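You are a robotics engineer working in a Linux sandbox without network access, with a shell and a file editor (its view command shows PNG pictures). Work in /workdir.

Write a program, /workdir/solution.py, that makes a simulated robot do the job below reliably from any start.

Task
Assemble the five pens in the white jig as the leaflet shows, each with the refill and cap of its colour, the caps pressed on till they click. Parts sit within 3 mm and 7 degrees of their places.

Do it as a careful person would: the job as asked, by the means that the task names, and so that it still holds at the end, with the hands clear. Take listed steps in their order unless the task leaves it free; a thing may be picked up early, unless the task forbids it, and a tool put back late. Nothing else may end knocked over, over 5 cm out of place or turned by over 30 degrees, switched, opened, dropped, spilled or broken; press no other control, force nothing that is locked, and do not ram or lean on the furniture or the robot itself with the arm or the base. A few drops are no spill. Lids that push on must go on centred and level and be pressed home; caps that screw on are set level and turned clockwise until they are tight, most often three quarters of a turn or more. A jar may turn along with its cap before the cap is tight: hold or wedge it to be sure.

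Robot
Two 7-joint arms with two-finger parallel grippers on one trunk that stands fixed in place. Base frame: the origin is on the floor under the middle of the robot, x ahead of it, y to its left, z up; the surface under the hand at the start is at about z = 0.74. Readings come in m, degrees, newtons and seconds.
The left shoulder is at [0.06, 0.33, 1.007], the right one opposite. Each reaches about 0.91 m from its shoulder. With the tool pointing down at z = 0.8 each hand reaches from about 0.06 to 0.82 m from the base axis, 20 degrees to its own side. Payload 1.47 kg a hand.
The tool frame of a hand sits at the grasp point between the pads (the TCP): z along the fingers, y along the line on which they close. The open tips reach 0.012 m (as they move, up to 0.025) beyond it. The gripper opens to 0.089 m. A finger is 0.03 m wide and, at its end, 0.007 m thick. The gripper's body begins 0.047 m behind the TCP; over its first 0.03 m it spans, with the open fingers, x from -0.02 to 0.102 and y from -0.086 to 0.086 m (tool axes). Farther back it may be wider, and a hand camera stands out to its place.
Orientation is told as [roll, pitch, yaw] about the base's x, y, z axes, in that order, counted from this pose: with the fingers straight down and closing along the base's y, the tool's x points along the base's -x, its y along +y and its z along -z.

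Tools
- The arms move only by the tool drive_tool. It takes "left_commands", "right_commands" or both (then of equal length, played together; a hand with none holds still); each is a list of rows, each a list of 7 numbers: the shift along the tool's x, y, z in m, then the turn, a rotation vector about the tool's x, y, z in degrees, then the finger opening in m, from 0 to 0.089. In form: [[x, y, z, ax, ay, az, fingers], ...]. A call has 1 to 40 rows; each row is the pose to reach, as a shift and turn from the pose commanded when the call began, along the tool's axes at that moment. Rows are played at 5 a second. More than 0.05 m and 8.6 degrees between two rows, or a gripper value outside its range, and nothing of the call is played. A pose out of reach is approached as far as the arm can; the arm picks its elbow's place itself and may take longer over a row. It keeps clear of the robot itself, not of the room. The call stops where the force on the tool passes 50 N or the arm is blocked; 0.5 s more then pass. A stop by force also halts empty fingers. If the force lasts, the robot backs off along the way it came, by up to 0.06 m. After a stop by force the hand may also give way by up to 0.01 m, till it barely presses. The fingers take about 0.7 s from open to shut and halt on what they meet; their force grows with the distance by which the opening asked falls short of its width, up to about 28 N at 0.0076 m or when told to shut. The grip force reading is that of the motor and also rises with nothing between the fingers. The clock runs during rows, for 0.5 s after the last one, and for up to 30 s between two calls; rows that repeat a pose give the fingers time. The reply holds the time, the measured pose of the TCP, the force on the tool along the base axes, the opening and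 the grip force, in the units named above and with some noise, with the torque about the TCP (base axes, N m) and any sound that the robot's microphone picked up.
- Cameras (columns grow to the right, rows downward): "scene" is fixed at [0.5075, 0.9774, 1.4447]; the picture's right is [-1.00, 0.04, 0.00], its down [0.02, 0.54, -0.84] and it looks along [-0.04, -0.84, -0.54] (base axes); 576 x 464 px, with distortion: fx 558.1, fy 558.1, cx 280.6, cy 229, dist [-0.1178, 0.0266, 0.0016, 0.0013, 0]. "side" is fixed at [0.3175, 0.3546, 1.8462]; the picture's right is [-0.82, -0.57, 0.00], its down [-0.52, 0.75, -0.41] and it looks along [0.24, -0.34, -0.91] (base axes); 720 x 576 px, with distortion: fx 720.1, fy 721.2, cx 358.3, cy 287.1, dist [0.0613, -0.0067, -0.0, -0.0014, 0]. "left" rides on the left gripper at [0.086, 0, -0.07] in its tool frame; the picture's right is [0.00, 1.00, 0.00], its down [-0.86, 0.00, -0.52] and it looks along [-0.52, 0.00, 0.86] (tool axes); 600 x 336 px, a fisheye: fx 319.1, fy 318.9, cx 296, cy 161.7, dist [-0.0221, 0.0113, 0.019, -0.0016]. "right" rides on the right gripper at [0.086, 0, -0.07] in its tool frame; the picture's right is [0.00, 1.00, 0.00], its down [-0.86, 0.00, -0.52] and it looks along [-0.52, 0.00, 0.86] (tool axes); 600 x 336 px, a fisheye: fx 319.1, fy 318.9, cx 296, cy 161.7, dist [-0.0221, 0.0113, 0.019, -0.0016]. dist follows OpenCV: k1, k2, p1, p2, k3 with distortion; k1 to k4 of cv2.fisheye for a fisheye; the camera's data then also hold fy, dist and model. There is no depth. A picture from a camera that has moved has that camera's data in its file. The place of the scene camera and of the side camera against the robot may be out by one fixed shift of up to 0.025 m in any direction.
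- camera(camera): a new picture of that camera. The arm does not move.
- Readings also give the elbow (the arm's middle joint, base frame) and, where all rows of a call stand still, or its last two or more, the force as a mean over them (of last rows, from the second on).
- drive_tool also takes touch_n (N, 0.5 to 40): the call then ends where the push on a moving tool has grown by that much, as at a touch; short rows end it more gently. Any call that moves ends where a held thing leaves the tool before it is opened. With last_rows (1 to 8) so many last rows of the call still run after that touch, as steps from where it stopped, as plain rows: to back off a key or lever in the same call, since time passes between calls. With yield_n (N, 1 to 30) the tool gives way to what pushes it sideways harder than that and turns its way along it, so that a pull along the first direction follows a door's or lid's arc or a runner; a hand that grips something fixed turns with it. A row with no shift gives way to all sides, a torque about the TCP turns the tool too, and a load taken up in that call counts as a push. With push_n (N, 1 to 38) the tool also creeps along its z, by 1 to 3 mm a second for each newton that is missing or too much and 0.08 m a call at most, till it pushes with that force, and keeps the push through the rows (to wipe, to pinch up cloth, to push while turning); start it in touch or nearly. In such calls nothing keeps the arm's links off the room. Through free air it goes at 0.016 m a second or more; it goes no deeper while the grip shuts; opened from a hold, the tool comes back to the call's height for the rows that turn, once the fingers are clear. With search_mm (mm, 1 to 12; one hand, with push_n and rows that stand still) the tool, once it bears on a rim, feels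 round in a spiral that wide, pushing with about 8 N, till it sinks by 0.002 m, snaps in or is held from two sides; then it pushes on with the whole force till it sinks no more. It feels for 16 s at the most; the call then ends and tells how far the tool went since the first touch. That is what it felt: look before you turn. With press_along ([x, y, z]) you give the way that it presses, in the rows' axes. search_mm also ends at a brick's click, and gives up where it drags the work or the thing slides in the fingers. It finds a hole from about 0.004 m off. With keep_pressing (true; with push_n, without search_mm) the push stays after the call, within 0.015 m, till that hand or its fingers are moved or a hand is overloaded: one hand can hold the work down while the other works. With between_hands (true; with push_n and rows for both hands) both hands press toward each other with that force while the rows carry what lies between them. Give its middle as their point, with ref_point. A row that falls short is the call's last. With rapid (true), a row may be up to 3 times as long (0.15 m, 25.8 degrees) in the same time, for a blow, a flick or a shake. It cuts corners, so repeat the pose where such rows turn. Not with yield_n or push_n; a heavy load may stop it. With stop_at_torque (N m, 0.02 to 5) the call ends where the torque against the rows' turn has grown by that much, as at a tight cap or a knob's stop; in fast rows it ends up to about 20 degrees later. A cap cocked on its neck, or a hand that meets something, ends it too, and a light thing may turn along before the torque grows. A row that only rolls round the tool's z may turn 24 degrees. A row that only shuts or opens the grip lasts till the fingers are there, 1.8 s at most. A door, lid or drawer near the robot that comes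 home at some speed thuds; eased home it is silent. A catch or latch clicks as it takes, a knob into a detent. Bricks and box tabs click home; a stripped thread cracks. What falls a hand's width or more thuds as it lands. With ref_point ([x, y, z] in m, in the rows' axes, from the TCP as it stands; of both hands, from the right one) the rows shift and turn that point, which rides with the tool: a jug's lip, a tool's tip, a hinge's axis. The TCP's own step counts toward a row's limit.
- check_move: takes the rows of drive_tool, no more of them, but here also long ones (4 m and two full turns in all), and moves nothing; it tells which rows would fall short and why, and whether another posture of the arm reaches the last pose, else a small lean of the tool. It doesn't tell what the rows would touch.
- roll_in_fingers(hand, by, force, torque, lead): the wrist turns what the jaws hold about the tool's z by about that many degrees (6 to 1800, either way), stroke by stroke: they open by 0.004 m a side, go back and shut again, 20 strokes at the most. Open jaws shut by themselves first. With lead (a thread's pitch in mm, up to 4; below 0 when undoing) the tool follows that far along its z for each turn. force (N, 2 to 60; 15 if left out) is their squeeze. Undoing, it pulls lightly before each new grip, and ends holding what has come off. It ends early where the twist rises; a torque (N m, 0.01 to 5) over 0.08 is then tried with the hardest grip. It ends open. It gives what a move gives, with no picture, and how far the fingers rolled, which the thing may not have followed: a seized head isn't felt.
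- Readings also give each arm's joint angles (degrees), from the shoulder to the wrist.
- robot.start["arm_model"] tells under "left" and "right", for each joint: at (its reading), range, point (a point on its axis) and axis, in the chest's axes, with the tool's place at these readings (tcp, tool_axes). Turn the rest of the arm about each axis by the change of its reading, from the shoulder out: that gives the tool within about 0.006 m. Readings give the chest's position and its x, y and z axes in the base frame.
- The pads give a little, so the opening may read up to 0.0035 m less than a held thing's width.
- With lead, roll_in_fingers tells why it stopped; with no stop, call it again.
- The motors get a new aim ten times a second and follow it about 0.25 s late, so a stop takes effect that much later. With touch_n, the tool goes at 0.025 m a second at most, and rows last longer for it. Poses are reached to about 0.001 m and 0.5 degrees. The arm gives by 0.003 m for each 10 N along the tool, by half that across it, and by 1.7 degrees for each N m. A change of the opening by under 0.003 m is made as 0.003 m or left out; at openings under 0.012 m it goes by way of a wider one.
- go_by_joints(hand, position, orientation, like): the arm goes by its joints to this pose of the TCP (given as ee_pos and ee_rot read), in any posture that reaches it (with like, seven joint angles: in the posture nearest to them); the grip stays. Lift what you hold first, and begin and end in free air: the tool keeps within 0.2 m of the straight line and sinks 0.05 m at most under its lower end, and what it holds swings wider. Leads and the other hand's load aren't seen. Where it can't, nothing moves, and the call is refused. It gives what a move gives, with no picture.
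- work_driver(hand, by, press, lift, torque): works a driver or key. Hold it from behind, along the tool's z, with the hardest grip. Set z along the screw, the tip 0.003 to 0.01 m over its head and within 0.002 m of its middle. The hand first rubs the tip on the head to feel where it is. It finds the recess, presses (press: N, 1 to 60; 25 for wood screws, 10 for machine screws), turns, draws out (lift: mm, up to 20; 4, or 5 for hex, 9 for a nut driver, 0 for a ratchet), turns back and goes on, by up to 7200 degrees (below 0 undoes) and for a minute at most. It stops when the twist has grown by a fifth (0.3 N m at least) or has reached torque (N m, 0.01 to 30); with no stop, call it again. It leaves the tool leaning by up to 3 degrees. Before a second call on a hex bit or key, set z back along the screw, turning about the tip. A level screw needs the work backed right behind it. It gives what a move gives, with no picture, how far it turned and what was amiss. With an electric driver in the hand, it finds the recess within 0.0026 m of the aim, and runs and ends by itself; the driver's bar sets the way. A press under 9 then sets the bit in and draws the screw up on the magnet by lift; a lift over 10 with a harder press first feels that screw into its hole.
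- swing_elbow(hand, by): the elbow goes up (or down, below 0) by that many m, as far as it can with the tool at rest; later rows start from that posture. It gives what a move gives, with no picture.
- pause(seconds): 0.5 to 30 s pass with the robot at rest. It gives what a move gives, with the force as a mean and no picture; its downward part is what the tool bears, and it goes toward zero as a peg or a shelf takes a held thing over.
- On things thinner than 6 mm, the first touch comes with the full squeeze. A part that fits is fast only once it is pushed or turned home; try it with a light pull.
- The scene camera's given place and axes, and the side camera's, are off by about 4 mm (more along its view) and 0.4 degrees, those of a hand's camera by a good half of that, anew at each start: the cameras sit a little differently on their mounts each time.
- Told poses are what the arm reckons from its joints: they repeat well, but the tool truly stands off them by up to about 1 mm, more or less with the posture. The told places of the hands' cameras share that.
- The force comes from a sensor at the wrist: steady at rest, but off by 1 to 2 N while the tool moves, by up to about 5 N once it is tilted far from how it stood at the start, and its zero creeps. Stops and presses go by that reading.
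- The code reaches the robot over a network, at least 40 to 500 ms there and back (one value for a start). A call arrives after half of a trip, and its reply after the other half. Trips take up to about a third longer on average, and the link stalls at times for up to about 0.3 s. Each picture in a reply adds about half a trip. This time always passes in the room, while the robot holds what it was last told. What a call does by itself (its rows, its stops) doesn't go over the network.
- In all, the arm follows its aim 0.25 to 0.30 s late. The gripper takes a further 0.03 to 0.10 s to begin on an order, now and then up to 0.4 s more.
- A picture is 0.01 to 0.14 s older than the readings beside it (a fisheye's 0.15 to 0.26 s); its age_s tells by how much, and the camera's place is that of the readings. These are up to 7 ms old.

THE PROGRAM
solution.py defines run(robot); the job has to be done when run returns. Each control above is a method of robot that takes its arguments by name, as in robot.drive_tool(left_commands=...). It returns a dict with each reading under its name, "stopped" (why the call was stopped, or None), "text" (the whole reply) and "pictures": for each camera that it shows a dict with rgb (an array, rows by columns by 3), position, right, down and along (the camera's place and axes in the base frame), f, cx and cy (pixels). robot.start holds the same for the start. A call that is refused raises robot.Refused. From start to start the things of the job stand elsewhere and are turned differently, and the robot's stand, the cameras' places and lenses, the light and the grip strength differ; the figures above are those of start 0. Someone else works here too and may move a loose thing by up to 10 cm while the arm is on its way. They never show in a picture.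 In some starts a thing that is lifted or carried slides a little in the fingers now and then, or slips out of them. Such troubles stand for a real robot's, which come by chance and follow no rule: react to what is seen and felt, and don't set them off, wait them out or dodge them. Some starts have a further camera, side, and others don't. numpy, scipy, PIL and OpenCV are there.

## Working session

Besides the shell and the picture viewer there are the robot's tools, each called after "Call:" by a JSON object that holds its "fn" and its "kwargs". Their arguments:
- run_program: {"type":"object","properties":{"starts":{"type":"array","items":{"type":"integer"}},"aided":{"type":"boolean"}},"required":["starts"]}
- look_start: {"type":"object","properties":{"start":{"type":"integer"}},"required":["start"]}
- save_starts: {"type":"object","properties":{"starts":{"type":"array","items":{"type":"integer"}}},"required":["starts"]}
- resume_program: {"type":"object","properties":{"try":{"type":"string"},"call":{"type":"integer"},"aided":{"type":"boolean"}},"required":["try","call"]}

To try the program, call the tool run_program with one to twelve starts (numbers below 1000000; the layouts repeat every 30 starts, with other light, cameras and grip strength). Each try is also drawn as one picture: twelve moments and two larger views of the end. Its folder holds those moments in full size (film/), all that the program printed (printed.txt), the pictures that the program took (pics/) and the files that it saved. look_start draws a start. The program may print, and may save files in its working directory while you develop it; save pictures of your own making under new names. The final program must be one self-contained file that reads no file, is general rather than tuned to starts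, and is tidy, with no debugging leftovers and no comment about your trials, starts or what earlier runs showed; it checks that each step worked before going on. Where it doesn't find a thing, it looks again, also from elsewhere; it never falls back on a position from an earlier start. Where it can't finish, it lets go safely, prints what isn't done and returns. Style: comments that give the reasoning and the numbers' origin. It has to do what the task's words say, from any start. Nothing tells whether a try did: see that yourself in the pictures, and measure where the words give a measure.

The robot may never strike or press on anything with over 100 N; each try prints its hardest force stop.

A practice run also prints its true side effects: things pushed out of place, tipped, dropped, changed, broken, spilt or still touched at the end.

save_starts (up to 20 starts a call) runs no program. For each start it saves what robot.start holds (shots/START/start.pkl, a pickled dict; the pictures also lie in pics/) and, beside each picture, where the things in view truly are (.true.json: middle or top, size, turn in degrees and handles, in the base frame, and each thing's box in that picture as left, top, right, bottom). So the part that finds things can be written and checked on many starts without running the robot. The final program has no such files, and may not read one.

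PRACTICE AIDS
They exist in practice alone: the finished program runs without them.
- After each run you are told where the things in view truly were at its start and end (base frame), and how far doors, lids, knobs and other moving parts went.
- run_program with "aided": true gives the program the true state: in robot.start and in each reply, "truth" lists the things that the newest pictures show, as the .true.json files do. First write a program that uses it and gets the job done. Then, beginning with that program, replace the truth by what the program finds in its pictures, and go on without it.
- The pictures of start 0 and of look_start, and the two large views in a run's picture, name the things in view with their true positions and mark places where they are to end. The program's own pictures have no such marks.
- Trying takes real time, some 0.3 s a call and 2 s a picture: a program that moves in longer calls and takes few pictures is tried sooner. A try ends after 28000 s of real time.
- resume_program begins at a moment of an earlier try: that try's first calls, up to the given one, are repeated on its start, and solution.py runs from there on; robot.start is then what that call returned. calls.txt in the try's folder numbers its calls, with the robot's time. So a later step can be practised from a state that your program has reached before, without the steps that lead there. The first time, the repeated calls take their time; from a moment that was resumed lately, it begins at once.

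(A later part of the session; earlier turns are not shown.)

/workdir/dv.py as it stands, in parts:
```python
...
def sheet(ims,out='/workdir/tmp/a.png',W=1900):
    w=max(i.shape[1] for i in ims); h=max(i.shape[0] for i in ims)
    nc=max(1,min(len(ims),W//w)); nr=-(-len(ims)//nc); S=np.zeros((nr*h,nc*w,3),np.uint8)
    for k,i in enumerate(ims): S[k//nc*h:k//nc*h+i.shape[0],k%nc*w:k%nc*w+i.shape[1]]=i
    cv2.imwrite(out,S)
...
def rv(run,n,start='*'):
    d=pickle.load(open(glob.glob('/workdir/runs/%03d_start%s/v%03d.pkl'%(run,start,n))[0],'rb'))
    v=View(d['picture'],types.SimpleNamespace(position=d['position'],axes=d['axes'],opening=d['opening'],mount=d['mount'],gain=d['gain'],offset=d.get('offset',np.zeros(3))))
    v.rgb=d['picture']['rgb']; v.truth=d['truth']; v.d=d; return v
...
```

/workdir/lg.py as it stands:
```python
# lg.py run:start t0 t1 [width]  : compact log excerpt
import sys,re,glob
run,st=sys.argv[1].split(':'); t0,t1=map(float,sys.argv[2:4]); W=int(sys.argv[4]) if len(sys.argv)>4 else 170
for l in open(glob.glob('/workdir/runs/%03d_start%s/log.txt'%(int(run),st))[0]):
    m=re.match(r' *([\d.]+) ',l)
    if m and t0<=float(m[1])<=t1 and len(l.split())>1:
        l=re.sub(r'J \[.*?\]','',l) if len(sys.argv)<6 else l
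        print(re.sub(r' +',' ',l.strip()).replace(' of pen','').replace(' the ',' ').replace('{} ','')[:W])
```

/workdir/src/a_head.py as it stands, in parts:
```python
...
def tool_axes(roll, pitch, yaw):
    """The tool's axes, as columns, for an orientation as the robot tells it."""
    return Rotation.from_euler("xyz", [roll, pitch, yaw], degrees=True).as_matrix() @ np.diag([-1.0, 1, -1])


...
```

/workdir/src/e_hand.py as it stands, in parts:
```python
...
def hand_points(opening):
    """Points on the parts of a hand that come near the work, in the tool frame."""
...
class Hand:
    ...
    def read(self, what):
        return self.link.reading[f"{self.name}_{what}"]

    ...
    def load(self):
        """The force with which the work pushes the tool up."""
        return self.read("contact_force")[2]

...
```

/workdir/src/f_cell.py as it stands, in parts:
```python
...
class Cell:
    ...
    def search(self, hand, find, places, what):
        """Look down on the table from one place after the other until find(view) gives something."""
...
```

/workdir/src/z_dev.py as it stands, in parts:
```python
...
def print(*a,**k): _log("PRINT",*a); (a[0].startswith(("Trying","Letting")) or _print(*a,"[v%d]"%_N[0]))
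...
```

```bash
cd /workdir && grep -n "did not click" runs/020_start8/log.txt | head -3; python3 lg.py 20:8 1195 1300 220 | cut -c1-220 | head -90
```

```text
844:1271.3 TROUBLE the cap of pen 1 did not click
890:1342.9 TROUBLE the cap of pen 1 did not click
937:1413.0 TROUBLE the cap of pen 1 did not click
1195.0 . dr 2 [0.5379, -0.1507, 0.8704] [0.1, 0.9, 0.3] F [0.5, 1.8, 2.2] op 0.014
1195.0 press -> None (0.0s)
1196.4 . dr 3 [0.5381, -0.1496, 0.8704] [-0.3, 0.9, 0.8] F [-0.8, 1.8, 3.0] op 0.014
1197.6 . dr 1 [0.5383, -0.1496, 0.869] [-0.3, 0.9, 0.8] F [-0.1, 1.6, -0.1] op 0.0242
1199.6 . dr 6 [0.5385, -0.1498, 0.9252] [-0.3, 0.8, 0.8] F [-0.1, 1.5, -0.1] op 0.0242
1199.6 look 162 right [ 0.5385 -0.1498 0.9252] [-0.3, 0.8, 0.8]
1199.6 locate cap 5 0.77 dfoot [-0.4 -0.5 0. ] dtop [ 0.7 -0.4 -0. ] tilt 1.1
1199.6 set_held -> None (0.6s)
1199.6 install cap 5 -> True (1.1s)
1199.6 plan cap 1 -> (0.8449, right, Hold(foot [ 0. 0. 46.8] lean -0.0 side 0.0 st 37), 0.01, -30.76, 0.3692) (0.0s)
1201.5 . dr 3 [0.5386, -0.1496, 0.9347] [0.4, 0.7, 0.8] F [-0.1, 1.7, -0.3] op 0.0242
1204.3 . dr 10 [0.5164, -0.3311, 0.8554] [-0.2, 0.2, -31.1] F [-0.2, 1.3, 0.3] op 0.0242
1204.3 look 163 right [ 0.5164 -0.3311 0.8554] [-0.2, 0.2, -31.1]
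1204.3 follow -> True [ 0.53 -0.3085 -30.761 ] (0.3s)
1204.3 locate cap 1 0.93 dfoot [ 0.2 -0. 0. ] dtop [-0.2 0.2 -0. ] tilt 0.4 true-est [ 0.3 -0.2 -0.5] tilt 0 yaw -121.0
1206.4 . dr 3 [0.5166, -0.3308, 0.8552] [0.3, -0.1, -30.6] F [0.0, 1.1, -0.3] op 0.0242
1209.9 drive dr 13 {'touch_n': 4} [0.5167, -0.3308, 0.8002] [-0.4, -0.3, -30.6] F [-0.1, 1.3, 0.1] op 0.0242
1209.9 look 164 right [ 0.5167 -0.3308 0.8002] [-0.4, -0.3, -30.6]
1209.9 locate cap 1 0.84 dfoot [-0.1 0. -0. ] dtop [ 0.3 -0. 0. ] tilt 0.2 true-est [ 0.2 -0.2 -0.5] tilt 0 yaw -121.0
1211.5 . dr 1 [0.5168, -0.3308, 0.8002] [-0.1, 0.1, -30.6] F [0.2, 1.4, -0.1] op 0.0144
1211.5 pick cap 1 -> None Hold(foot [-0.1 -0. 46.2] lean -0.1 side 0.0 st 37) (0.5s)
1214.7 . dr 12 [0.5162, -0.3306, 0.9563] [-0.1, 0.1, -30.6] F [0.0, 1.3, -0.5] op 0.0144
1219.3 . dr 19 [0.5393, 0.0102, 0.9324] [-0.2, 0.0, 0.2] F [0.0, 1.6, -0.3] op 0.0144
1219.3 look 165 right [0.5393 0.0102 0.9324] [-0.2, 0.0, 0.2]
1219.3 locate cap 1 1.00 dfoot [0.2 0.3 0.3] dtop [0. 0.2 0.3] tilt 0.3 true-est [ 0.6 -0.4 -0. ] tilt 0 yaw -90.0
1219.3 sight_held -> None Hold(foot [-0.3 0.3 45.9] lean -0.3 side -0.1 st 37) (0.0s)
1219.3 locate ring 1 1.00 dfoot [0.2 0.1 0. ] dtop [0.2 0.1 0. ] tilt 0.0 true-est [-1.4 0.3 0. ] tilt 0 yaw -96.0
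1219.3 locate barrel 1 0.48 dfoot [-0. 0.1 0. ] dtop [ 0. 0.5 -0. ] tilt 0.2 true-est [-0.4 -0. 0. ] tilt 0 yaw -113.0
1219.3 locate refill 1 1.00 dfoot [ 0. 0.2 -0. ] dtop [-0.6 -1.5 -0. ] tilt 0.9 true-est [-0.1 0.5 0. ] tilt 1 yaw -105.0
1221.4 . dr 3 [0.5382, 0.0085, 0.9184] [0.3, 0.2, 0.1] F [-0.1, 1.3, 0.2] op 0.0144
1226.0 drive dr 20 {'touch_n': 4} [0.5379, 0.0112, 0.8715] [-0.3, 0.1, 0.6] F [-0.1, 1.1, 1.2] op 0.0144 stopped in row 20 (right hand): force on tool changed by as mu
1227.2 drive dr 2 [0.5391, 0.0095, 0.8715] [0.2, 0.2, 0.2] F [0.2, 1.3, 3.3] op 0.0144
1228.4 drive dr 2 [0.5393, 0.0099, 0.8714] [0.0, 0.4, 0.7] F [0.1, 1.3, 6.0] op 0.0144
1229.6 drive dr 2 [0.539, 0.0103, 0.8712] [-0.2, -0.2, 0.2] F [-0.2, 1.4, 8.3] op 0.0144
1230.8 drive dr 2 [0.539, 0.0099, 0.8711] [0.3, -0.1, 0.2] F [-0.2, 1.2, 11.2] op 0.0144
1232.0 drive dr 2 [0.5387, 0.0098, 0.8708] [0.0, 0.3, 0.6] F [0.0, 1.0, 14.0] op 0.0144
1233.1 drive dr 2 [0.5379, 0.0097, 0.8692] [0.0, 0.3, 0.6] F [-0.1, 1.4, 13.6] op 0.0144
1234.3 drive dr 2 [0.5385, 0.0096, 0.8674] [0.1, 0.1, 0.2] F [-0.2, 0.8, 13.7] op 0.0144
1235.5 drive dr 2 [0.538, 0.0094, 0.8657] [0.0, 0.3, 0.2] F [-0.2, 1.5, 13.4] op 0.0144
1236.7 drive dr 2 [0.5388, 0.0093, 0.8631] [0.0, 0.3, 0.2] F [-0.3, 1.4, 13.1] op 0.0144
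1237.8 drive dr 2 [0.5376, 0.0091, 0.8637] [-0.3, 0.7, 0.7] F [0.8, 2.0, 4.9] op 0.0144
1239.0 drive dr 2 [0.5373, 0.0086, 0.8638] [0.0, 0.4, 0.3] F [0.0, 1.3, 3.7] op 0.0144
1240.2 . dr 2 [0.5377, 0.0089, 0.8638] [-0.1, 0.5, 0.3] F [0.0, 1.5, 2.9] op 0.0144
1240.2 press -> None (0.0s)
1241.6 . dr 3 [0.5385, 0.0096, 0.8636] [0.2, 0.1, 0.3] F [-0.1, 1.3, 2.9] op 0.0144
1242.7 drive dr 1 [0.5384, 0.0096, 0.8625] [0.2, 0.1, 0.3] F [0.2, 1.4, 0.1] op 0.0246 snap
1244.7 . dr 6 [0.5389, 0.0098, 0.9258] [0.0, 0.4, 0.3] F [-0.3, 1.3, -0.1] op 0.0246
1244.7 look 166 right [0.5389 0.0098 0.9258] [0.0, 0.4, 0.3]
1244.7 locate cap 1 0.91 dfoot [0.1 0.2 0. ] dtop [ 0.4 -0.1 -0. ] tilt 0.4 true-est [0.3 0.1 1.5] tilt 0 yaw -94.0
1244.7 set_held -> None (0.7s)
1246.8 . dr 3 [0.5385, 0.0093, 0.9347] [0.0, 0.4, 0.3] F [-0.2, 1.6, 0.3] op 0.0246
1248.5 . dr 5 [0.5393, 0.0102, 0.9211] [-0.3, 0.0, 15.1] F [0.0, 1.5, 0.6] op 0.0
1250.8 drive dr 10 {'touch_n': 3} [0.5393, 0.0105, 0.9109] [-0.3, 0.0, 15.1] F [0.0, 1.9, 0.8] op 0.0 stopped in row 8 (right hand): force on tool changed by as muc
1252.0 drive dr 2 [0.539, 0.0087, 0.9108] [0.3, -0.1, 15.1] F [-0.2, 1.5, 3.6] op 0.0
1253.1 drive dr 2 [0.5393, 0.0098, 0.9108] [0.3, -0.2, 15.1] F [0.0, 1.3, 5.8] op 0.0
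1254.3 drive dr 2 [0.5386, 0.0111, 0.9107] [-0.2, -0.2, 14.7] F [-0.5, 1.0, 8.3] op 0.0
1255.5 drive dr 2 [0.5404, 0.01, 0.9104] [0.3, -0.1, 15.2] F [-0.6, 1.2, 11.2] op 0.0
1256.7 drive dr 2 [0.539, 0.01, 0.9104] [-0.2, -0.1, 14.8] F [-0.3, 1.7, 13.3] op 0.0
1257.9 drive dr 2 [0.5395, 0.0105, 0.9103] [-0.2, -0.3, 14.8] F [-0.3, 1.2, 16.1] op 0.0
1259.1 drive dr 2 [0.5386, 0.0092, 0.9104] [0.3, -0.1, 15.3] F [-0.1, 1.0, 17.8] op 0.0
1260.2 drive dr 2 [0.5394, 0.0108, 0.9105] [0.2, -0.1, 14.8] F [-0.2, 0.8, 20.2] op 0.0
1261.4 drive dr 2 [0.5393, 0.0101, 0.9103] [-0.3, -0.1, 15.3] F [-0.6, 1.1, 23.0] op 0.0
1262.7 drive dr 2 [0.539, 0.0098, 0.9103] [0.3, -0.3, 14.8] F [-0.5, 0.9, 25.6] op 0.0
1263.8 drive dr 2 [0.5391, 0.0106, 0.9103] [0.1, 0.2, 14.8] F [-0.2, 1.0, 28.5] op 0.0
1265.0 drive dr 2 [0.5396, 0.0105, 0.9103] [-0.3, -0.3, 15.2] F [-0.1, 0.7, 30.4] op 0.0
1266.2 drive dr 2 [0.5383, 0.0079, 0.9103] [0.2, 0.2, 15.2] F [-0.1, 1.6, 23.0] op 0.0
1267.4 drive dr 2 [0.5376, 0.008, 0.9104] [0.1, 0.6, 14.7] F [0.2, 1.6, 15.5] op 0.0
1268.5 drive dr 2 [0.5373, 0.0098, 0.9103] [-0.4, 0.5, 15.2] F [0.3, 1.2, 8.8] op 0.0
1269.7 . dr 2 [0.5384, 0.0078, 0.9109] [-0.4, 0.5, 15.2] F [0.0, 1.4, 2.8] op 0.0
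1269.7 press -> None (0.0s)
1271.3 . dr 4 [0.5378, 0.0081, 0.9232] [0.2, 0.2, 14.7] F [0.2, 1.5, 0.3] op 0.0
1271.3 push cap 1 -> False (0.0s)
1271.3 TROUBLE cap 1 did not click
1272.7 . dr 3 [0.5378, 0.0078, 0.9354] [0.2, 0.2, 14.7] F [-0.1, 1.3, -0.1] op 0.0
1274.5 . dr 5 [0.5383, 0.0105, 0.9801] [-0.1, -0.1, 25.7] F [0.1, 1.4, 0.1] op 0.0889
1274.5 look 167 right [0.5383 0.0105 0.9801] [-0.1, -0.1, 25.7]
1278.8 . dr 16 [0.5391, 0.0097, 0.9799] [-0.2, 0.1, -64.5] F [-0.1, 1.3, 0.2] op 0.0889
1278.8 look 168 right [0.5391 0.0097 0.9799] [-0.2, 0.1, -64.5]
1283.0 . dr 16 [0.5387, 0.0101, 0.9797] [-0.1, -0.2, -154.7] F [-0.1, 1.5, -0.2] op 0.0889
1283.0 look 169 right [0.5387 0.0101 0.9797] [-0.1, -0.2, -154.7]
1287.2 . dr 15 [0.5387, 0.0108, 0.9802] [-0.3, 0.1, 115.6] F [0.1, 1.5, -0.1] op 0.0889
1287.2 look 170 right [0.5387 0.0108 0.9802] [-0.3, 0.1, 115.6]
1287.2 follow -> True [ 0.5187 0.1363 -12.1042] (1.1s)
1287.2 strays 167 ['the cap 1[lost mid [0.5369 0.008 0.8555] ax [-0.02 -0.03 1. ]]', 'the cap 1[lost mid [0.5375 0.0087 0.8205] ax [-0. 0. 1.]]'] (5.3s)
1295.6 . dr 4 [0.5365, 0.0073, 0.9411] [0.2, 0.1, 115.1] F [-0.1, 1.3, 0.0] op 0.0889
1295.6 look 171 right [0.5365 0.0073 0.9411] [0.2, 0.1, 115.1]
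1299.9 . dr 16 [0.5365, 0.008, 0.9407] [0.0, 0.3, -154.9] F [-0.4, 0.9, 0.2] op 0.0889
1299.9 look 172 right [0.5365 0.008 0.9407] [0.0, 0.3, -154.9]
```

```bash
cd /workdir && ls runs/020_start8 | grep -v pkl; ls runs/020_start8/film; ls start0 start0/pics; ls shots | wc -l
```

```text
calls.txt
film
film.png
log.txt
pics
printed.txt
solution.py
00_0s.png
01_48s.png
02_99s.png
03_180s.png
04_304s.png
05_483s.png
06_679s.png
07_889s.png
08_1098s.png
09_1359s.png
10_1679s.png
11_2064s.png
start0:
pics

start0/pics:
000_left.json
000_left.png
000_right.json
000_right.png
000_scene.json
000_scene.png
000_side.json
000_side.png
30
```

```bash
cd /workdir && for f in runs/019_start*/log.txt runs/020_start*/log.txt; do echo == $f; grep -n -B2 -A4 "snap" $f | grep -E "snap|locate the cap" | sed -E 's/J \[[^]]*\]//; s/ +/ /g' | awk '{ if ($0 ~ /snap/) {match($0,/\[[^]]*\] \[[^]]*\] F \[[^]]*\] op [0-9.]*/); printf "%s | ", substr($0,RSTART,RLENGTH)} else {match($0,/true-est.*/); print substr($0,RSTART,RLENGTH)} }'; echo; done | cut -c1-200 | head -70
```

```text
== runs/019_start0/log.txt
[0.6366, -0.0216, 0.9087] [0.0, -0.1, 9.8] F [0.7, -0.3, 14.8] op 0.0 | [0.6387, -0.1002, 0.9088] [0.0, 0.1, 5.3] F [1.1, -0.3, 13.5] op 0.0 | [0.6347, 0.0599, 0.8716] [0.2, -8.4, 0.1] F [0.9, -0.6, 1
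== runs/019_start1/log.txt
[0.6358, 0.08, 0.873] [0.0, -8.0, -0.3] F [-0.1, 0.0, 15.5] op 0.0145 | [0.6376, 0.0005, 0.8706] [0.1, -0.4, 0.1] F [0.0, 0.3, 16.8] op 0.0145 | [0.6314, 0.1598, 0.875] [0.1, -24.8, -0.3] F [-0.5, 0.4
== runs/019_start2/log.txt
[0.5859, 0.0301, 0.8689] [0.0, -0.5, 0.1] F [-0.3, 0.2, 14.4] op 0.0144 | [0.5875, -0.0504, 0.8707] [0.2, -0.4, 0.4] F [-0.1, 0.1, 13.4] op 0.0144 | [0.5854, 0.1101, 0.8716] [0.1, -4.3, 0.3] F [0.0, 0
== runs/019_start3/log.txt
[0.5882, -0.0195, 0.8703] [-0.1, -0.5, -4.6] F [-0.4, -0.1, 13.3] op 0.0143 | [0.5875, -0.1006, 0.8706] [0.3, 0.3, -4.6] F [-0.3, -0.7, 15.7] op 0.0143 | [0.5873, 0.0599, 0.8708] [0.0, -0.5, -4.7] F [
== runs/019_start4/log.txt
[0.6376, -0.0699, 0.8706] [0.2, -0.1, -24.8] F [-0.2, 0.0, 14.5] op 0.0144 | [0.6364, -0.1498, 0.8707] [0.3, -0.1, -25.0] F [0.4, 0.1, 12.9] op 0.0144 | [0.6371, 0.0106, 0.8705] [0.1, -0.5, -19.5] F [
== runs/019_start5/log.txt
[0.5391, -0.0196, 0.9096] [-0.1, -0.3, 15.0] F [0.5, 0.3, 14.8] op 0.0 | [0.5374, -0.1003, 0.9093] [0.0, -0.1, 10.2] F [0.2, 0.6, 14.5] op 0.0 | [0.5386, 0.02, 0.9095] [-0.3, 0.0, 19.9] F [0.6, 1.1, 1
== runs/020_start10/log.txt
[0.5366, 0.0293, 0.8689] [0.2, -0.5, -0.1] F [0.9, -1.0, 12.9] op 0.0143 | [0.5379, -0.0494, 0.8699] [-0.1, -0.6, -24.7] F [0.1, -1.1, 17.0] op 0.014 | [0.5378, -0.0092, 0.8972] [0.1, -0.5, -45.0] F [
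== runs/020_start11/log.txt
[0.5393, 0.0003, 0.9103] [0.2, 0.2, 14.7] F [-0.1, 0.4, 14.0] op 0.0 | [0.5392, 0.1608, 0.911] [0.3, -0.2, -35.3] F [0.1, -2.7, 0.9] op 0.0 | [0.5387, 0.1207, 0.9092] [0.2, -0.2, -40.0] F [-0.4, -3.1,
== runs/020_start12/log.txt
[0.5376, -0.1206, 0.8973] [-0.1, 0.3, 5.1] F [-0.3, -0.9, 14.0] op 0.0139 | [0.5372, -0.0401, 0.8707] [0.0, -0.5, 0.3] F [-0.3, -0.5, 16.0] op 0.0143 | [0.5373, -0.08, 0.8705] [0.0, 0.1, 0.4] F [-0.5,
== runs/020_start13/log.txt

== runs/020_start6/log.txt
[0.5377, -0.0212, 0.9094] [0.3, 0.0, -55.2] F [0.2, 0.3, 14.0] op 0.0 | [0.5375, -0.0991, 0.8703] [0.0, -0.4, -24.9] F [-0.2, -0.8, 13.8] op 0.0139 | [0.538, 0.0598, 0.8705] [0.2, -0.5, -19.3] F [-0.8
== runs/020_start7/log.txt
[0.6383, -0.1203, 0.8705] [0.1, 0.1, 0.2] F [0.1, 0.5, 14.2] op 0.0144 | [0.6379, -0.0398, 0.8711] [-0.1, 0.0, 0.6] F [-0.5, 0.9, 15.4] op 0.0144 | [0.6392, -0.0797, 0.9094] [0.1, -0.2, 5.2] F [0.1, 0
== runs/020_start8/log.txt
[0.5379, -0.0697, 0.8703] [-0.1, 0.0, 0.2] F [0.4, 1.2, 14.4] op 0.014 | [0.5388, -0.1499, 0.8703] [0.0, 0.3, 0.3] F [0.0, 1.2, 13.3] op 0.014 | [0.5384, 0.0096, 0.8625] [0.2, 0.1, 0.3] F [0.2, 1.4, 0
[0.5401, -0.0308, 0.9093] [0.1, -0.1, 15.1] F [-0.5, 1.2, 15.6] op 0.0 | 
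== runs/020_start9/log.txt
[0.5376, -0.0489, 0.871] [0.2, -0.2, 0.6] F [1.2, -1.6, 12.7] op 0.0144 | [0.538, 0.0712, 0.87] [0.0, -0.3, 0.4] F [1.3, -1.1, 12.2] op 0.0144 | [0.5373, -0.0084, 0.8711] [0.0, 0.0, 0.8] F [1.2, -1.2,
```

```bash
cd /workdir && grep -i -E "snap|heard" runs/020_start8/calls.txt | head -5; python3 - <<'E'
import pickle
from dv import *
v=rv(20,166,8)
for t in v.truth:
    if 'cap' in t['name'] or 'ring' in t['name']: print(t)
E
```

```text
{'name': 'centre ring', 'centre': [0.538, 0.01, 0.82], 'size': [0.017, 0.017, 0.008], 'yaw': -97.0, 'tilt': 0, 'foot_top_z': [0.816, 0.824]}
{'name': 'centre ring', 'centre': [0.538, -0.03, 0.82], 'size': [0.017, 0.017, 0.008], 'yaw': -51.0, 'tilt': 0, 'foot_top_z': [0.816, 0.824]}
{'name': 'centre ring', 'centre': [0.472, -0.184, 0.744], 'size': [0.017, 0.017, 0.008], 'yaw': -73.0, 'tilt': 0, 'foot_top_z': [0.74, 0.748]}
{'name': 'centre ring', 'centre': [0.539, -0.07, 0.82], 'size': [0.017, 0.017, 0.008], 'yaw': -81.0, 'tilt': 0, 'foot_top_z': [0.816, 0.824]}
{'name': 'centre ring', 'centre': [0.538, -0.15, 0.82], 'size': [0.017, 0.017, 0.008], 'yaw': -115.0, 'tilt': 0, 'foot_top_z': [0.816, 0.824]}
{'name': 'pen cap', 'centre': [0.539, 0.01, 0.856], 'size': [0.014, 0.017, 0.061], 'yaw': -94.0, 'tilt': 0, 'foot_top_z': [0.825, 0.887]}
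```

```bash
cd /workdir && cat > tmp/sn.py <<'E'
import glob,re,pickle
for d in sorted(glob.glob('runs/019_start*')+glob.glob('runs/020_start*')):
    L=open(d+'/log.txt').read().split('\n'); out=[]
    for i,l in enumerate(L):
        if 'snap' in l:
            m=re.search(r'\[[-\d.]+, [-\d.]+, ([\d.]+)\] \[.*?\] F \[.*?, .*?, ([-\d.]+)\] op ([\d.]+)',l)
            out.append('%s:F%s op%s'%(l.split()[0],m[2],m[3][2:5]))
    z=None
    for f in sorted(glob.glob(d+'/v*.pkl'))[::-1][:40]:
        t=pickle.load(open(f,'rb'))['truth']
        c=[x for x in t or [] if x['name']=='pen cap']
        if c: z=(c[0]['centre'],c[0]['foot_top_z'],c[0]['yaw']); break
    print(d[5:],z,out)
E
python3 tmp/sn.py
```

```text
019_start0 ([0.637, 0.059, 0.855], [0.824, 0.886], -90.0) ['649.2:F14.8 op0', '716.7:F13.5 op0', '758.5:F13.5 op014', '808.8:F13.3 op014', '877.6:F12.8 op0']
019_start1 ([0.64, 0.16, 0.855], [0.824, 0.885], -90.0) ['1043.6:F15.5 op014', '1088.3:F16.8 op014', '1133.7:F15.4 op014', '1182.0:F15.6 op014', '1227.0:F14.7 op014']
019_start2 ([0.588, 0.109, 0.855], [0.824, 0.886], -90.0) ['574.0:F14.4 op014', '612.0:F13.4 op014', '654.6:F13.3 op014', '695.8:F14.5 op014', '745.5:F14.2 op014']
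019_start3 ([0.588, 0.059, 0.855], [0.824, 0.886], -87.0) ['606.5:F13.3 op014', '649.8:F15.7 op014', '695.0:F14.1 op014', '741.7:F14.4 op014', '786.5:F14.2 op014']
019_start4 ([0.64, 0.01, 0.855], [0.824, 0.885], -91.0) ['601.3:F14.5 op014', '644.2:F12.9 op014', '687.3:F15.5 op014', '732.8:F14.6 op014', '776.2:F13.2 op014']
019_start5 ([0.587, -0.245, 0.784], [0.754, 0.815], -91.0) ['1045.2:F14.8 op0', '1101.7:F14.5 op0', '1160.7:F14.3 op0']
020_start10 ([0.473, -0.232, 0.784], [0.754, 0.815], -54.0) ['1420.5:F12.9 op014', '1466.3:F17.0 op014', '1617.8:F12.6 op016']
020_start11 ([0.54, 0.16, 0.856], [0.825, 0.887], -85.0) ['2016.2:F14.0 op0', '2086.0:F0.9 op0', '2154.4:F12.8 op0']
020_start12 ([0.538, -0.041, 0.855], [0.824, 0.886], -91.0) ['2124.9:F14.0 op013', '2170.4:F16.0 op014', '2214.8:F14.4 op014', '2258.8:F13.6 op014']
020_start13 ([0.661, -0.204, 0.784], [0.754, 0.815], -71.0) []
020_start6 ([0.539, 0.064, 0.855], [0.824, 0.886], -96.0) ['887.4:F14.0 op0', '924.0:F13.8 op013', '1014.9:F13.5 op013', '1810.3:F15.9 op0', '1843.2:F13.4 op013']
020_start7 ([0.64, -0.036, 0.855], [0.824, 0.886], -98.0) ['865.6:F14.2 op014', '901.7:F15.4 op014', '1228.0:F13.8 op0']
020_start8 ([0.537, 0.007, 0.856], [0.825, 0.887], -99.0) ['1154.2:F14.4 op014', '1192.7:F13.3 op014', '1242.7:F0.1 op024', '2004.8:F15.6 op0']
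020_start9 ([0.584, -0.265, 0.784], [0.754, 0.815], -93.0) ['1556.0:F12.7 op014', '1598.0:F12.2 op014', '1639.1:F13.7 op014']
```

```bash
cd /workdir && python3 lg.py 20:11 2040 2095 200 | tail -42; grep -h "snap" runs/020_start11/calls.txt | head -3; tail -5 runs/020_start11/calls.txt | cut -c1-300
```

```text
2040.7 . dr 3 [0.5366, 0.1605, 0.9202] [0.0, -3.7, 0.1] F [-0.2, 0.6, -0.5] op 0.0144
2044.8 drive dr 20 {'touch_n': 4} [0.5391, 0.1615, 0.8805] [-0.1, -3.7, -0.4] F [-0.1, 0.6, 0.2] op 0.0144 stopped in row 17 (right hand): force on tool changed by as mu
2047.2 . dr 8 [0.5388, 0.1609, 0.9197] [-0.1, -3.7, -0.4] F [0.1, 0.7, -0.4] op 0.0144
2048.5 . dr 3 [0.5376, 0.1598, 0.9358] [-0.1, -3.7, 0.1] F [-0.1, 0.7, -0.5] op 0.0144
2048.5 look 267 right [0.5376 0.1598 0.9358] [-0.1, -3.7, 0.1]
2048.5 locate cap 1 0.97 dfoot [ 0.2 -0.2 -0.1] dtop [-0.1 -0.1 -0.1] tilt 0.2 true-est [ 1.7 -0.1 0.1] tilt 0 yaw -89.0
2048.5 sight_held -> None Hold(foot [ 2.4 0.4 48.3] lean 3.5 side -0.0 st 37) (0.0s)
2048.5 locate ring 1 1.00 dfoot [-0. -0.3 0. ] dtop [-0. -0.3 0. ] tilt 0.0 true-est [-0.7 -0.5 0. ] tilt 0 yaw -20.0
2048.5 locate barrel 1 0.47 dfoot [-0. 0. 0.] dtop [ 0.1 -0.1 -0. ] tilt 0.8 true-est [-0.4 -0.3 0. ] tilt 0 yaw 6.0
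2048.5 locate refill 1 0.98 dfoot [-0. 0.1 0. ] dtop [-1.6 0.9 0. ] tilt 0.7 true-est [0.1 0.1 0. ] tilt 1 yaw -115.0
2050.6 . dr 3 [0.5368, 0.1606, 0.9198] [0.3, -3.4, 0.1] F [-0.1, 0.4, -0.6] op 0.0144
2055.3 drive dr 20 {'touch_n': 4} [0.5385, 0.1608, 0.8737] [-0.1, -3.7, -0.4] F [-0.2, 0.5, 0.2] op 0.0144 stopped in row 20 (right hand): force on tool changed by as mu
2056.5 . dr 2 [0.5371, 0.1606, 0.8738] [0.1, -3.9, 0.1] F [0.2, 0.6, 2.6] op 0.0144
2057.6 drive dr 2 [0.5384, 0.1601, 0.8734] [0.4, -3.4, -0.4] F [0.1, 0.6, 4.5] op 0.0144
2058.8 drive dr 2 [0.5374, 0.16, 0.8735] [0.1, -3.6, 0.1] F [-0.2, 0.4, 6.6] op 0.0144
2059.9 drive dr 2 [0.5376, 0.1598, 0.8734] [0.2, -3.7, 0.1] F [0.0, 0.4, 8.8] op 0.0144
2061.1 drive dr 2 [0.5378, 0.1606, 0.8732] [-0.2, -3.6, -0.4] F [0.1, 0.4, 10.6] op 0.0144
2062.3 drive dr 2 [0.5379, 0.1603, 0.8728] [0.2, -3.7, 0.0] F [0.0, 0.4, 12.5] op 0.0144
2063.4 drive dr 2 [0.5373, 0.1597, 0.8715] [0.0, -3.1, 0.0] F [0.1, 0.6, 12.1] op 0.0144
2064.6 drive dr 2 [0.5364, 0.1595, 0.8687] [0.0, -3.5, 0.0] F [0.1, 0.8, 12.5] op 0.0144
2065.8 drive dr 2 [0.5374, 0.1601, 0.8675] [0.0, -3.6, 0.0] F [0.1, 0.1, 12.8] op 0.0144
2066.9 drive dr 2 [0.5381, 0.1594, 0.865] [0.0, -3.5, 0.0] F [-0.1, 0.8, 12.4] op 0.0144
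2068.1 drive dr 2 [0.5365, 0.1591, 0.865] [-0.3, -3.3, 0.1] F [1.2, 1.6, 5.3] op 0.0144
2069.3 drive dr 2 [0.536, 0.1591, 0.8651] [-0.1, -3.5, -0.5] F [0.3, 0.9, 3.6] op 0.0144
2070.4 . dr 2 [0.5375, 0.1589, 0.8653] [-0.3, -3.1, 0.0] F [-0.1, 0.8, 2.1] op 0.0144
2070.4 press -> None (0.0s)
2071.8 . dr 3 [0.5369, 0.1594, 0.8652] [0.0, -3.5, 0.0] F [0.0, 0.3, 2.5] op 0.0144
2072.9 . dr 1 [0.5375, 0.1599, 0.8646] [0.0, -3.5, 0.0] F [-0.2, 0.5, -0.2] op 0.0243
2074.9 . dr 6 [0.5371, 0.1601, 0.9247] [0.0, -3.5, 0.0] F [-0.2, 0.6, -0.6] op 0.0243
2074.9 look 268 right [0.5371 0.1601 0.9247] [0.0, -3.5, 0.0]
2074.9 locate cap 1 0.94 dfoot [0.3 0.5 0. ] dtop [ 1. 0.6 -0. ] tilt 0.6 true-est [ 1.4 -0.7 1.5] tilt 0 yaw -84.0
2074.9 set_held -> None (1.0s)
2077.6 . dr 7 [0.5357, 0.1585, 1.0002] [0.0, -3.5, 0.0] F [-0.1, 0.5, -0.5] op 0.0243
2080.3 . go 0 [0.3596, -0.3998, 1.0597] [0.0, -0.1, -38.2] F [0.1, 0.4, 0.0] op 0.0243
2083.4 . dr 12 [0.5391, 0.1607, 0.922] [-0.2, 0.0, -34.8] F [-0.2, -2.7, 0.0] op 0.0
2086.0 drive dr 11 {'touch_n': 3} [0.5392, 0.1608, 0.911] [0.3, -0.2, -35.3] F [0.1, -2.7, 0.9] op 0.0 stopped in row 9 (left hand): force on tool changed by as much snap
2087.5 . dr 4 [0.5382, 0.1608, 0.9242] [-0.2, -0.1, -35.3] F [-0.2, -2.5, 0.1] op 0.0
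2087.5 push cap 1 -> True (0.0s)
2087.5 install cap 1 -> True (1.6s)
2087.5 plan cap 2 -> (3.121, right, Hold(foot [ 0. 0. 46.8] lean -0.0 side 0.0 st 37), 0.01, -10.53, -0.04559) (0.1s)
2089.8 . dr 7 [0.5386, 0.1609, 1.0005] [0.3, -0.1, -35.3] F [0.0, -2.8, -0.1] op 0.0
2092.3 . go 0 [0.36, 0.3997, 1.0604] [0.0, 0.1, -12.0] F [-0.1, -2.8, -0.2] op 0.0
952 2201.1 s camera
953 2205.2 s drive_tool
954 2205.4 s camera
955 2207.5 s drive_tool
956 2213.0 s go_by_joints
```

```bash
cd /workdir && ls exp; cat exp/e2.py | head -40; cat > tmp/hm.py <<'E'
import sys; sys.path.insert(0,'/workdir')
from dv import *
ims=[]
for st in sys.argv[1:]:
    d=pickle.load(open(f'/workdir/shots/{st}/start.pkl','rb'))
    for cam in ('scene',):
        p=d['pictures'][cam]
        for h in ('left','right'):
            pos=np.array(d[h+'_ee_pos']); ax=tool_axes(*d[h+'_ee_rot'])
            pts=pos+hand_points(0.089)@ax.T
            R=np.array([p['right'],p['down'],p['along']]); loc=(pts-p['position'])@R.T
            K=np.array([[p['f'],0,p['cx']],[0,p.get('fy',p['f']),p['cy']],[0,0,1]])
            uv=cv2.projectPoints(loc,np.zeros(3),np.zeros(3),K,np.array(p.get('dist',[0]*5),float))[0][:,0]
            c=uv[:60].mean(0)
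            if not(40<c[0]<p['rgb'].shape[1]-40 and 60<c[1]<p['rgb'].shape[0]): continue
            sc=4; im=cv2.resize(p['rgb'][...,::-1],None,fx=sc,fy=sc,interpolation=cv2.INTER_CUBIC); im=(255*(im/255.)**0.7).astype(np.uint8)
            raw=im.copy()
            for u in uv: cv2.circle(im,tuple(((u+.5)*sc).astype(int)),1,(0,255,0),-1)
            x0,y0=int(max(c[0]-75,0)*sc),int(max(c[1]-110,0)*sc)
            ims+= [raw[y0:y0+140*sc,x0:x0+150*sc],im[y0:y0+140*sc,x0:x0+150*sc]]
            print(st,h,np.linalg.norm(loc.mean(0)).round(2),np.round(p['along'],2))
sheet(ims[:6])
E
python3 tmp/hm.py 0 1 2 3 4 5 6 7 8 9 10 11 12 13 14
```

```text
e1.py
e2.py
e3.py

def run(robot):
    c=Cell(robot); c.right.park(); c.left.park()
    rng=np.random.default_rng(int(abs(robot.start['left_ee_pos'][0])*1e4))
    pens=list(rng.permutation(5))
    for h,rack in ((c.left,Rack((BARREL,REFILL),TABLE+36*MM)),(c.right,Rack((RING,CAP),TABLE+14*MM))):
        c.rack=rack; dots=c.calibrate(h); c.read_colours(c.find_rack(h),dots)
        if h is c.left: todo=[p for p in rack.parts if (p.kind is BARREL)==(p.pen in pens[:3])]
        else: todo=[p for p in rack.parts if p.pen in (pens[:2] if p.kind is RING else (0,3,pens[4]))]
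        for p in todo:
          try:
            hold,yaw=c.pick(h,p); hole=h.jig.hole(p.pen); high=c.carry_height(p.kind)
            h.rise(h.position[2]+high-p.kind.stored)
            if h.opening>0.002:
                front=hole[0]-0.08
                way=[level((front,h.jig.middle[1]+h.side*0.12),high),level((front,hole[1]),high),level(hole,high)]
                pts=[];a=level(p.foot,high)
                for b in way:
                    n=int(np.linalg.norm(b-a)/0.02)+1; pts+=[a+(b-a)*k/n for k in range(1,n+1)]; a=b
                k=rng.integers(1,len(pts)); y0=h.read('ee_rot')[2]
                rows=[[*map(float,h.row(*carrying(hold,q,y0))),0.0 if i<k else 0.03] for i,q in enumerate(pts[:k+3])]
                c.reading=robot.drive_tool(**{h.name+'_commands':rows}); drop=pts[k]
            else: drop=p.foot
            h.asked=WIDE; n0=_N[0]+1
            for sw in (10,100,190,280):
                ax=tool_axes(0,0,h.bearing(drop)-sw); h.go(h.within_reach(level(drop,0.98),ax),ax); h.look()
            h.go(h.position,tool_axes(0,0,h.bearing(drop)-20),via=[(h.position,tool_axes(0,0,h.bearing(drop)-150))])
            _log('EXP',p.kind.name,p.pen,p.slot,'views',n0,'drop',_f(drop),[(t['name'],t['centre'],t['tilt']) for t in _TRUTH[0] if p.kind.name in t['name'] and (t['tilt']>4 or abs(t['centre'][2]-p.kind.stored-p.kind.length/2)>0.002)])
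          except Trouble: h.grip(0.03); h.rise(0.98)
        h.park()
0 left 0.53 [-0.04 -0.84 -0.54]
0 right 1.18 [-0.04 -0.84 -0.54]
1 left 0.94 [-0.37  0.47 -0.8 ]
1 right 0.73 [-0.37  0.47 -0.8 ]
2 left 0.5 [ 0.35 -0.77 -0.53]
2 right 0.86 [ 0.35 -0.77 -0.53]
3 left 0.65 [ 0.23  0.09 -0.97]
3 right 0.6 [ 0.23  0.09 -0.97]
4 left 0.45 [ 0.36 -0.67 -0.65]
4 right 0.79 [ 0.36 -0.67 -0.65]
5 left 0.84 [-0.4   0.5  -0.77]
5 right 0.67 [-0.4   0.5  -0.77]
6 left 0.59 [-0.35 -0.51 -0.79]
6 right 0.78 [-0.35 -0.51 -0.79]
7 left 0.44 [ 0.23 -0.66 -0.71]
7 right 0.8 [ 0.23 -0.66 -0.71]
8 left 0.87 [-0.31  0.49 -0.81]
8 right 0.62 [-0.31  0.49 -0.81]
9 left 0.55 [-0.22 -0.75 -0.62]
9 right 0.89 [-0.22 -0.75 -0.62]
10 left 0.58 [ 0.44 -0.65 -0.61]
10 right 0.83 [ 0.44 -0.65 -0.61]
11 left 0.82 [-0.33  0.5  -0.8 ]
11 right 0.6 [-0.33  0.5  -0.8 ]
12 left 0.85 [-0.39  0.38 -0.84]
12 right 0.67 [-0.39  0.38 -0.84]
13 right 0.67 [ 0.25  0.43 -0.87]
14 right 1.11 [ 0.24 -0.64 -0.74]
```

View /workdir/tmp/a.png

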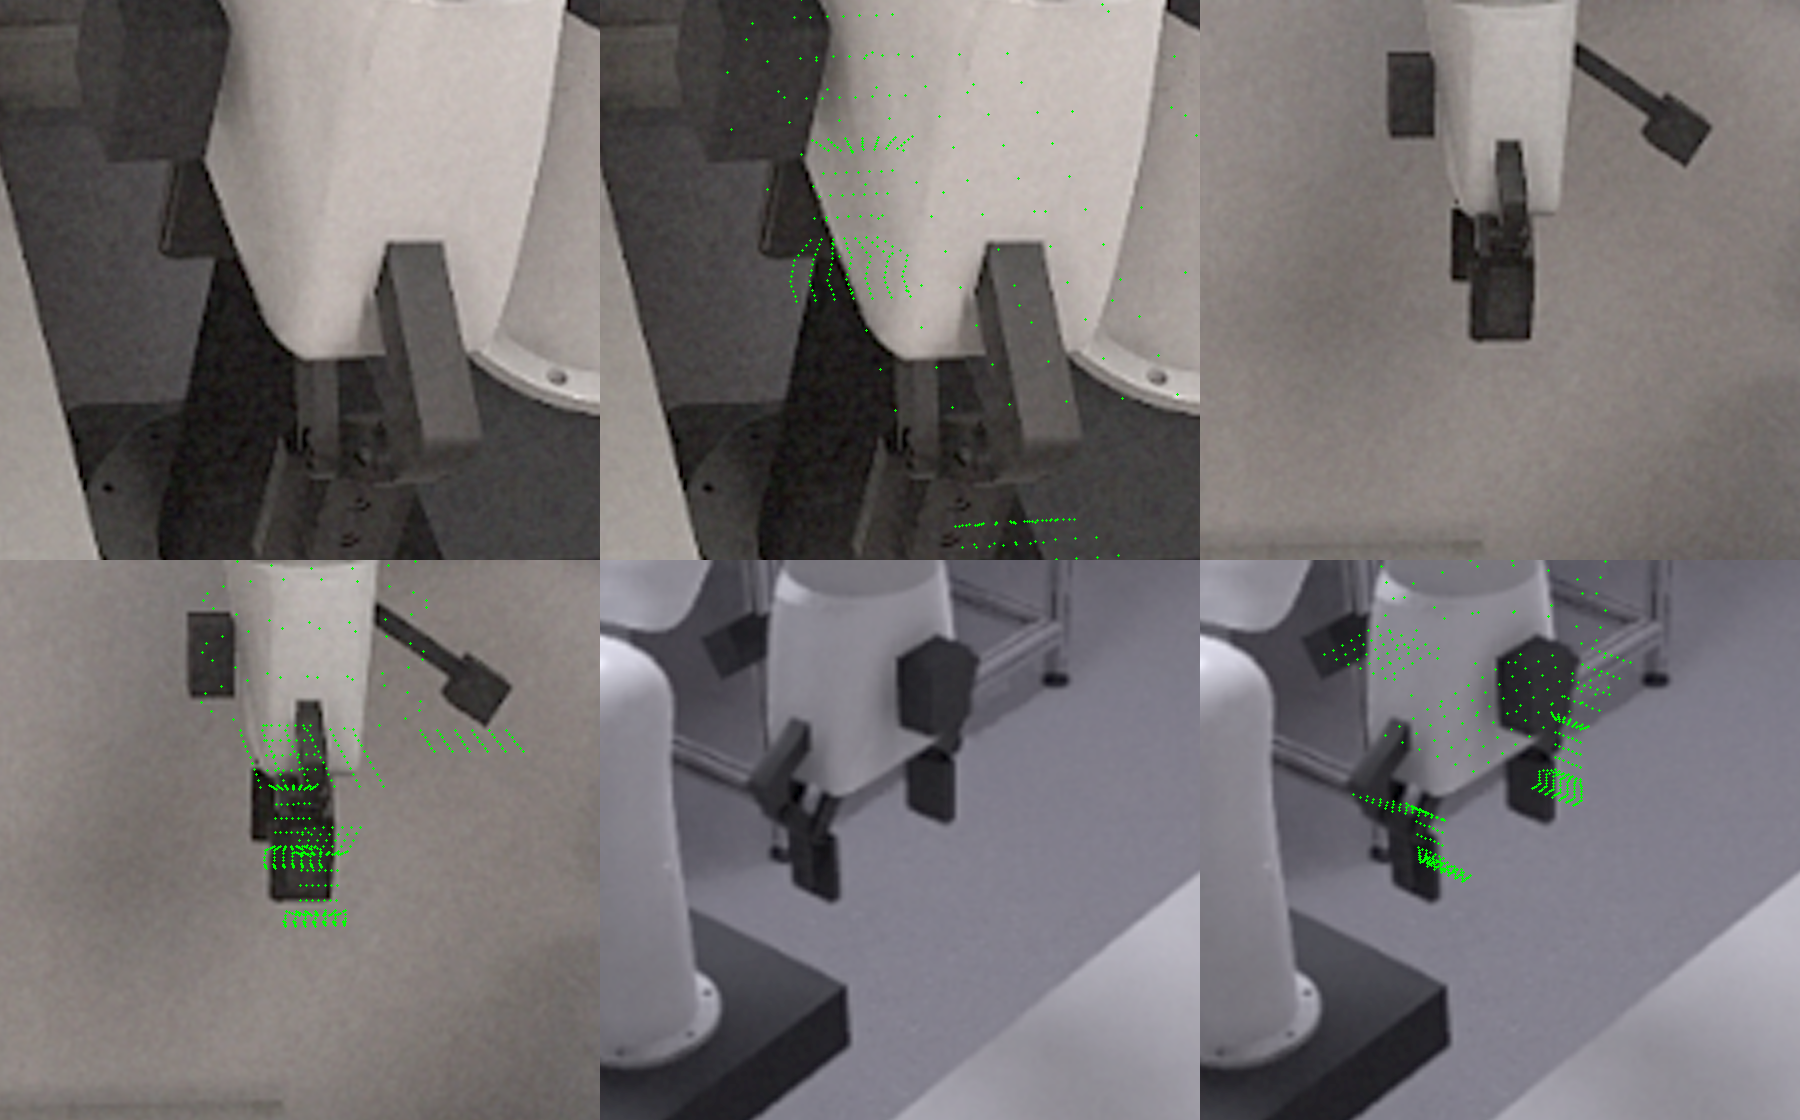

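```bash
cd /workdir && for a in 6:172 7:162 11:105; do s=${a%:*}; n=${a#*:}; grep -A9 "look $n " runs/020_start$s/log.txt | sed -E 's/ +/ /g' | cut -c1-230; echo; done
```

```text
1236.4 look 172 left [0.5325 0.0418 0.918 ] [0.4, -45.3, -75.4]
1236.4 locate the cap of pen 2 1.00 dfoot [-0.6 0.1 -0. ] dtop [-0.7 0.3 -0. ] tilt 0.4 
1236.4 sight_held -> None Hold(foot [ 7. -0.6 36.9] lean 45.0 side -0.0 st 24) (0.0s)
1236.4 locate the ring of pen 2 0.62 dfoot [0.4 1. 0. ] dtop [0.4 1. 0. ] tilt 0.0 true-est [-0. 0.1 0. ] tilt 2 yaw -80.0
1236.4 locate the barrel of pen 2 0.90 dfoot [-0.1 -0. 0. ] dtop [-0.7 0.1 0. ] tilt 1.8 true-est [ 0.1 -0.3 0. ] tilt 2 yaw -112.0
1236.4 locate the refill of pen 2 0.93 dfoot [-0.2 -0.1 0. ] dtop [-0.7 3.2 -0.1] tilt 3.4 true-est [ 1. -1.4 0.1] tilt 3 yaw -123.0
1238.0 . dr 3 {} [0.5338, 0.0458, 0.9026] [0.0, -44.9, -75.0] F [0.4, 0.2, -0.2] op 0.0139 J [ 10 10 14 126 70 34 71] 
1240.0 drive dr 20 {'touch_n': 4} [0.5337, 0.0447, 0.8913] [0.0, -44.9, -75.1] F [0.9, -1.0, 0.2] op 0.0139 J [ 10 11 14 126 71 33 68] stopped in row 7 (left hand): the force on the tool changed by as much 
1241.4 . dr 4 {} [0.5329, 0.0462, 0.9033] [0.0, -44.9, -75.0] F [0.7, 0.5, -0.6] op 0.0139 J [ 10 10 14 126 70 34 71] 
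1242.6 . dr 3 {} [0.5324, 0.0406, 0.9177] [-0.3, -45.3, -74.9] F [0.4, 0.3, -0.4] op 0.0139 J [ 10 8 14 126 68 35 73] 

1059.0 look 162 left [ 0.6436 -0.058 0.9176] [0.4, -44.9, -105.2]
1059.0 locate the cap of pen 2 1.00 dfoot [ 0.3 -0.2 -0.1] dtop [ 0.2 -0.1 -0.1] tilt 0.4 
1059.0 sight_held -> None Hold(foot [ 6.1 0.3 37.7] lean 44.9 side -0.1 st 24) (0.0s)
1059.0 locate the ring of pen 2 0.65 dfoot [-0.4 -0.1 0. ] dtop [-0.4 -0.1 0. ] tilt 0.0 true-est [-0. 0.4 0. ] tilt 0 yaw -78.0
1059.0 locate the barrel of pen 2 0.78 dfoot [-0. 0. -0.] dtop [ 0.6 -0.1 0. ] tilt 0.2 true-est [0.4 0.4 0. ] tilt 0 yaw -96.0
1059.0 locate the refill of pen 2 0.74 dfoot [ 0.4 -0.1 0. ] dtop [ 1.1 -1.3 -0. ] tilt 0.9 true-est [-0.3 1.2 0. ] tilt 1 yaw -96.0
1060.5 . dr 3 {} [0.6443, -0.06, 0.9037] [-0.2, -45.2, -104.8] F [0.2, 0.0, 0.6] op 0.0141 J [ 1 52 35 69 21 59 87] 
1062.8 drive dr 20 {'touch_n': 4} [0.6437, -0.0613, 0.8864] [0.3, -44.9, -105.2] F [0.3, -1.3, 0.8] op 0.0141 J [ 1 53 34 70 21 57 86] stopped in row 9 (left hand): the force on the tool changed by as much 
1064.4 . dr 5 {} [0.6444, -0.0606, 0.9031] [-0.6, -44.8, -105.1] F [0.5, -0.3, 0.5] op 0.0141 J [ 1 53 34 68 21 60 88] 
1065.6 . dr 3 {} [0.6427, -0.0589, 0.9185] [0.4, -44.9, -105.3] F [0.5, -0.1, 0.5] op 0.0141 J [ 1 50 35 70 21 60 88] 

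 817.8 look 105 left [ 0.4572 -0.0386 0.801 ] [-0.1, 45.2, -91.9]
 817.8 locate the refill of pen 4 0.96 dfoot [-0. -0.6 0. ] dtop [ 0. -0.6 -0. ] tilt 90.0 true-est [-0.4 0.3 -0.5] tilt 90 yaw 178.0
 819.5 . dr 3 {} [0.457, -0.0387, 0.8025] [-0.1, 45.1, -91.9] F [0.4, -1.7, 1.2] op 0.0156 J [ 48 57 12 62 -34 101 152] 
 821.8 drive dr 9 {'touch_n': 4} [0.4572, -0.0395, 0.7754] [0.2, 44.6, -91.7] F [-0.1, -1.5, 0.9] op 0.0156 J [ 48 60 12 63 -34 98 153] stopped in row 8 (left hand): the force on the tool changed by as much 
 821.8 TROUBLE the fingers met something above the refill of pen 4
 821.8 
 825.6 . dr 15 {} [0.4567, -0.0403, 0.9803] [0.2, 44.8, -91.6] F [0.2, -1.6, 0.8] op 0.0156 J [ 52 50 8 46 -33 121 140] 
 829.5 . dr 16 {} [0.4582, 0.0219, 0.9795] [-0.1, -0.2, -47.4] F [0.5, -0.7, 0.3] op 0.0885 J [ 24 6 14 108 -2 66 171] 
 829.5 look 106 left [0.4585 0.0219 0.9795] [-0.1, -0.2, -47.4]
 833.8 . dr 16 {} [0.4597, 0.0229, 0.9798] [-0.1, -0.2, -137.7] F [0.5, -0.5, 0.4] op 0.0885 J [ 20 6 18 107 -2 67 81] 
```

```bash
cd /workdir && cat > tmp/lf.py <<'E'
import json,glob,numpy as np
names={}
for s in range(30):
    T={}
    for f in glob.glob(f'shots/{s}/pics/*.true.json'):
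        d=json.load(open(f)); d=d if isinstance(d,list) else d.get('things',d)
        for t in d: T.setdefault(t['name'],t)
    for n in T: names[n]=names.get(n,0)+1
    j=[t for n,t in T.items() if 'jig' in n]
    jc=np.array(j[0].get('centre',j[0].get('top')))
    print(s,jc[:2],[(n[:12],np.round(np.array(t.get('centre',t.get('top')))-[*jc[:2],0],3).tolist(),t.get('yaw')) for n,t in T.items() if not any(k in n for k in ('jig','barrel','refill','ring','cap')) or 'rack' in n])
print(names)
for n,t in T.items(): print(t)
E
python3 tmp/lf.py | cut -c1-260
```

```text
Traceback (most recent call last):
  File "/workdir/tmp/lf.py", line 10, in <module>
    jc=np.array(j[0].get('centre',j[0].get('top')))
                ~^^^
IndexError: list index out of range
```

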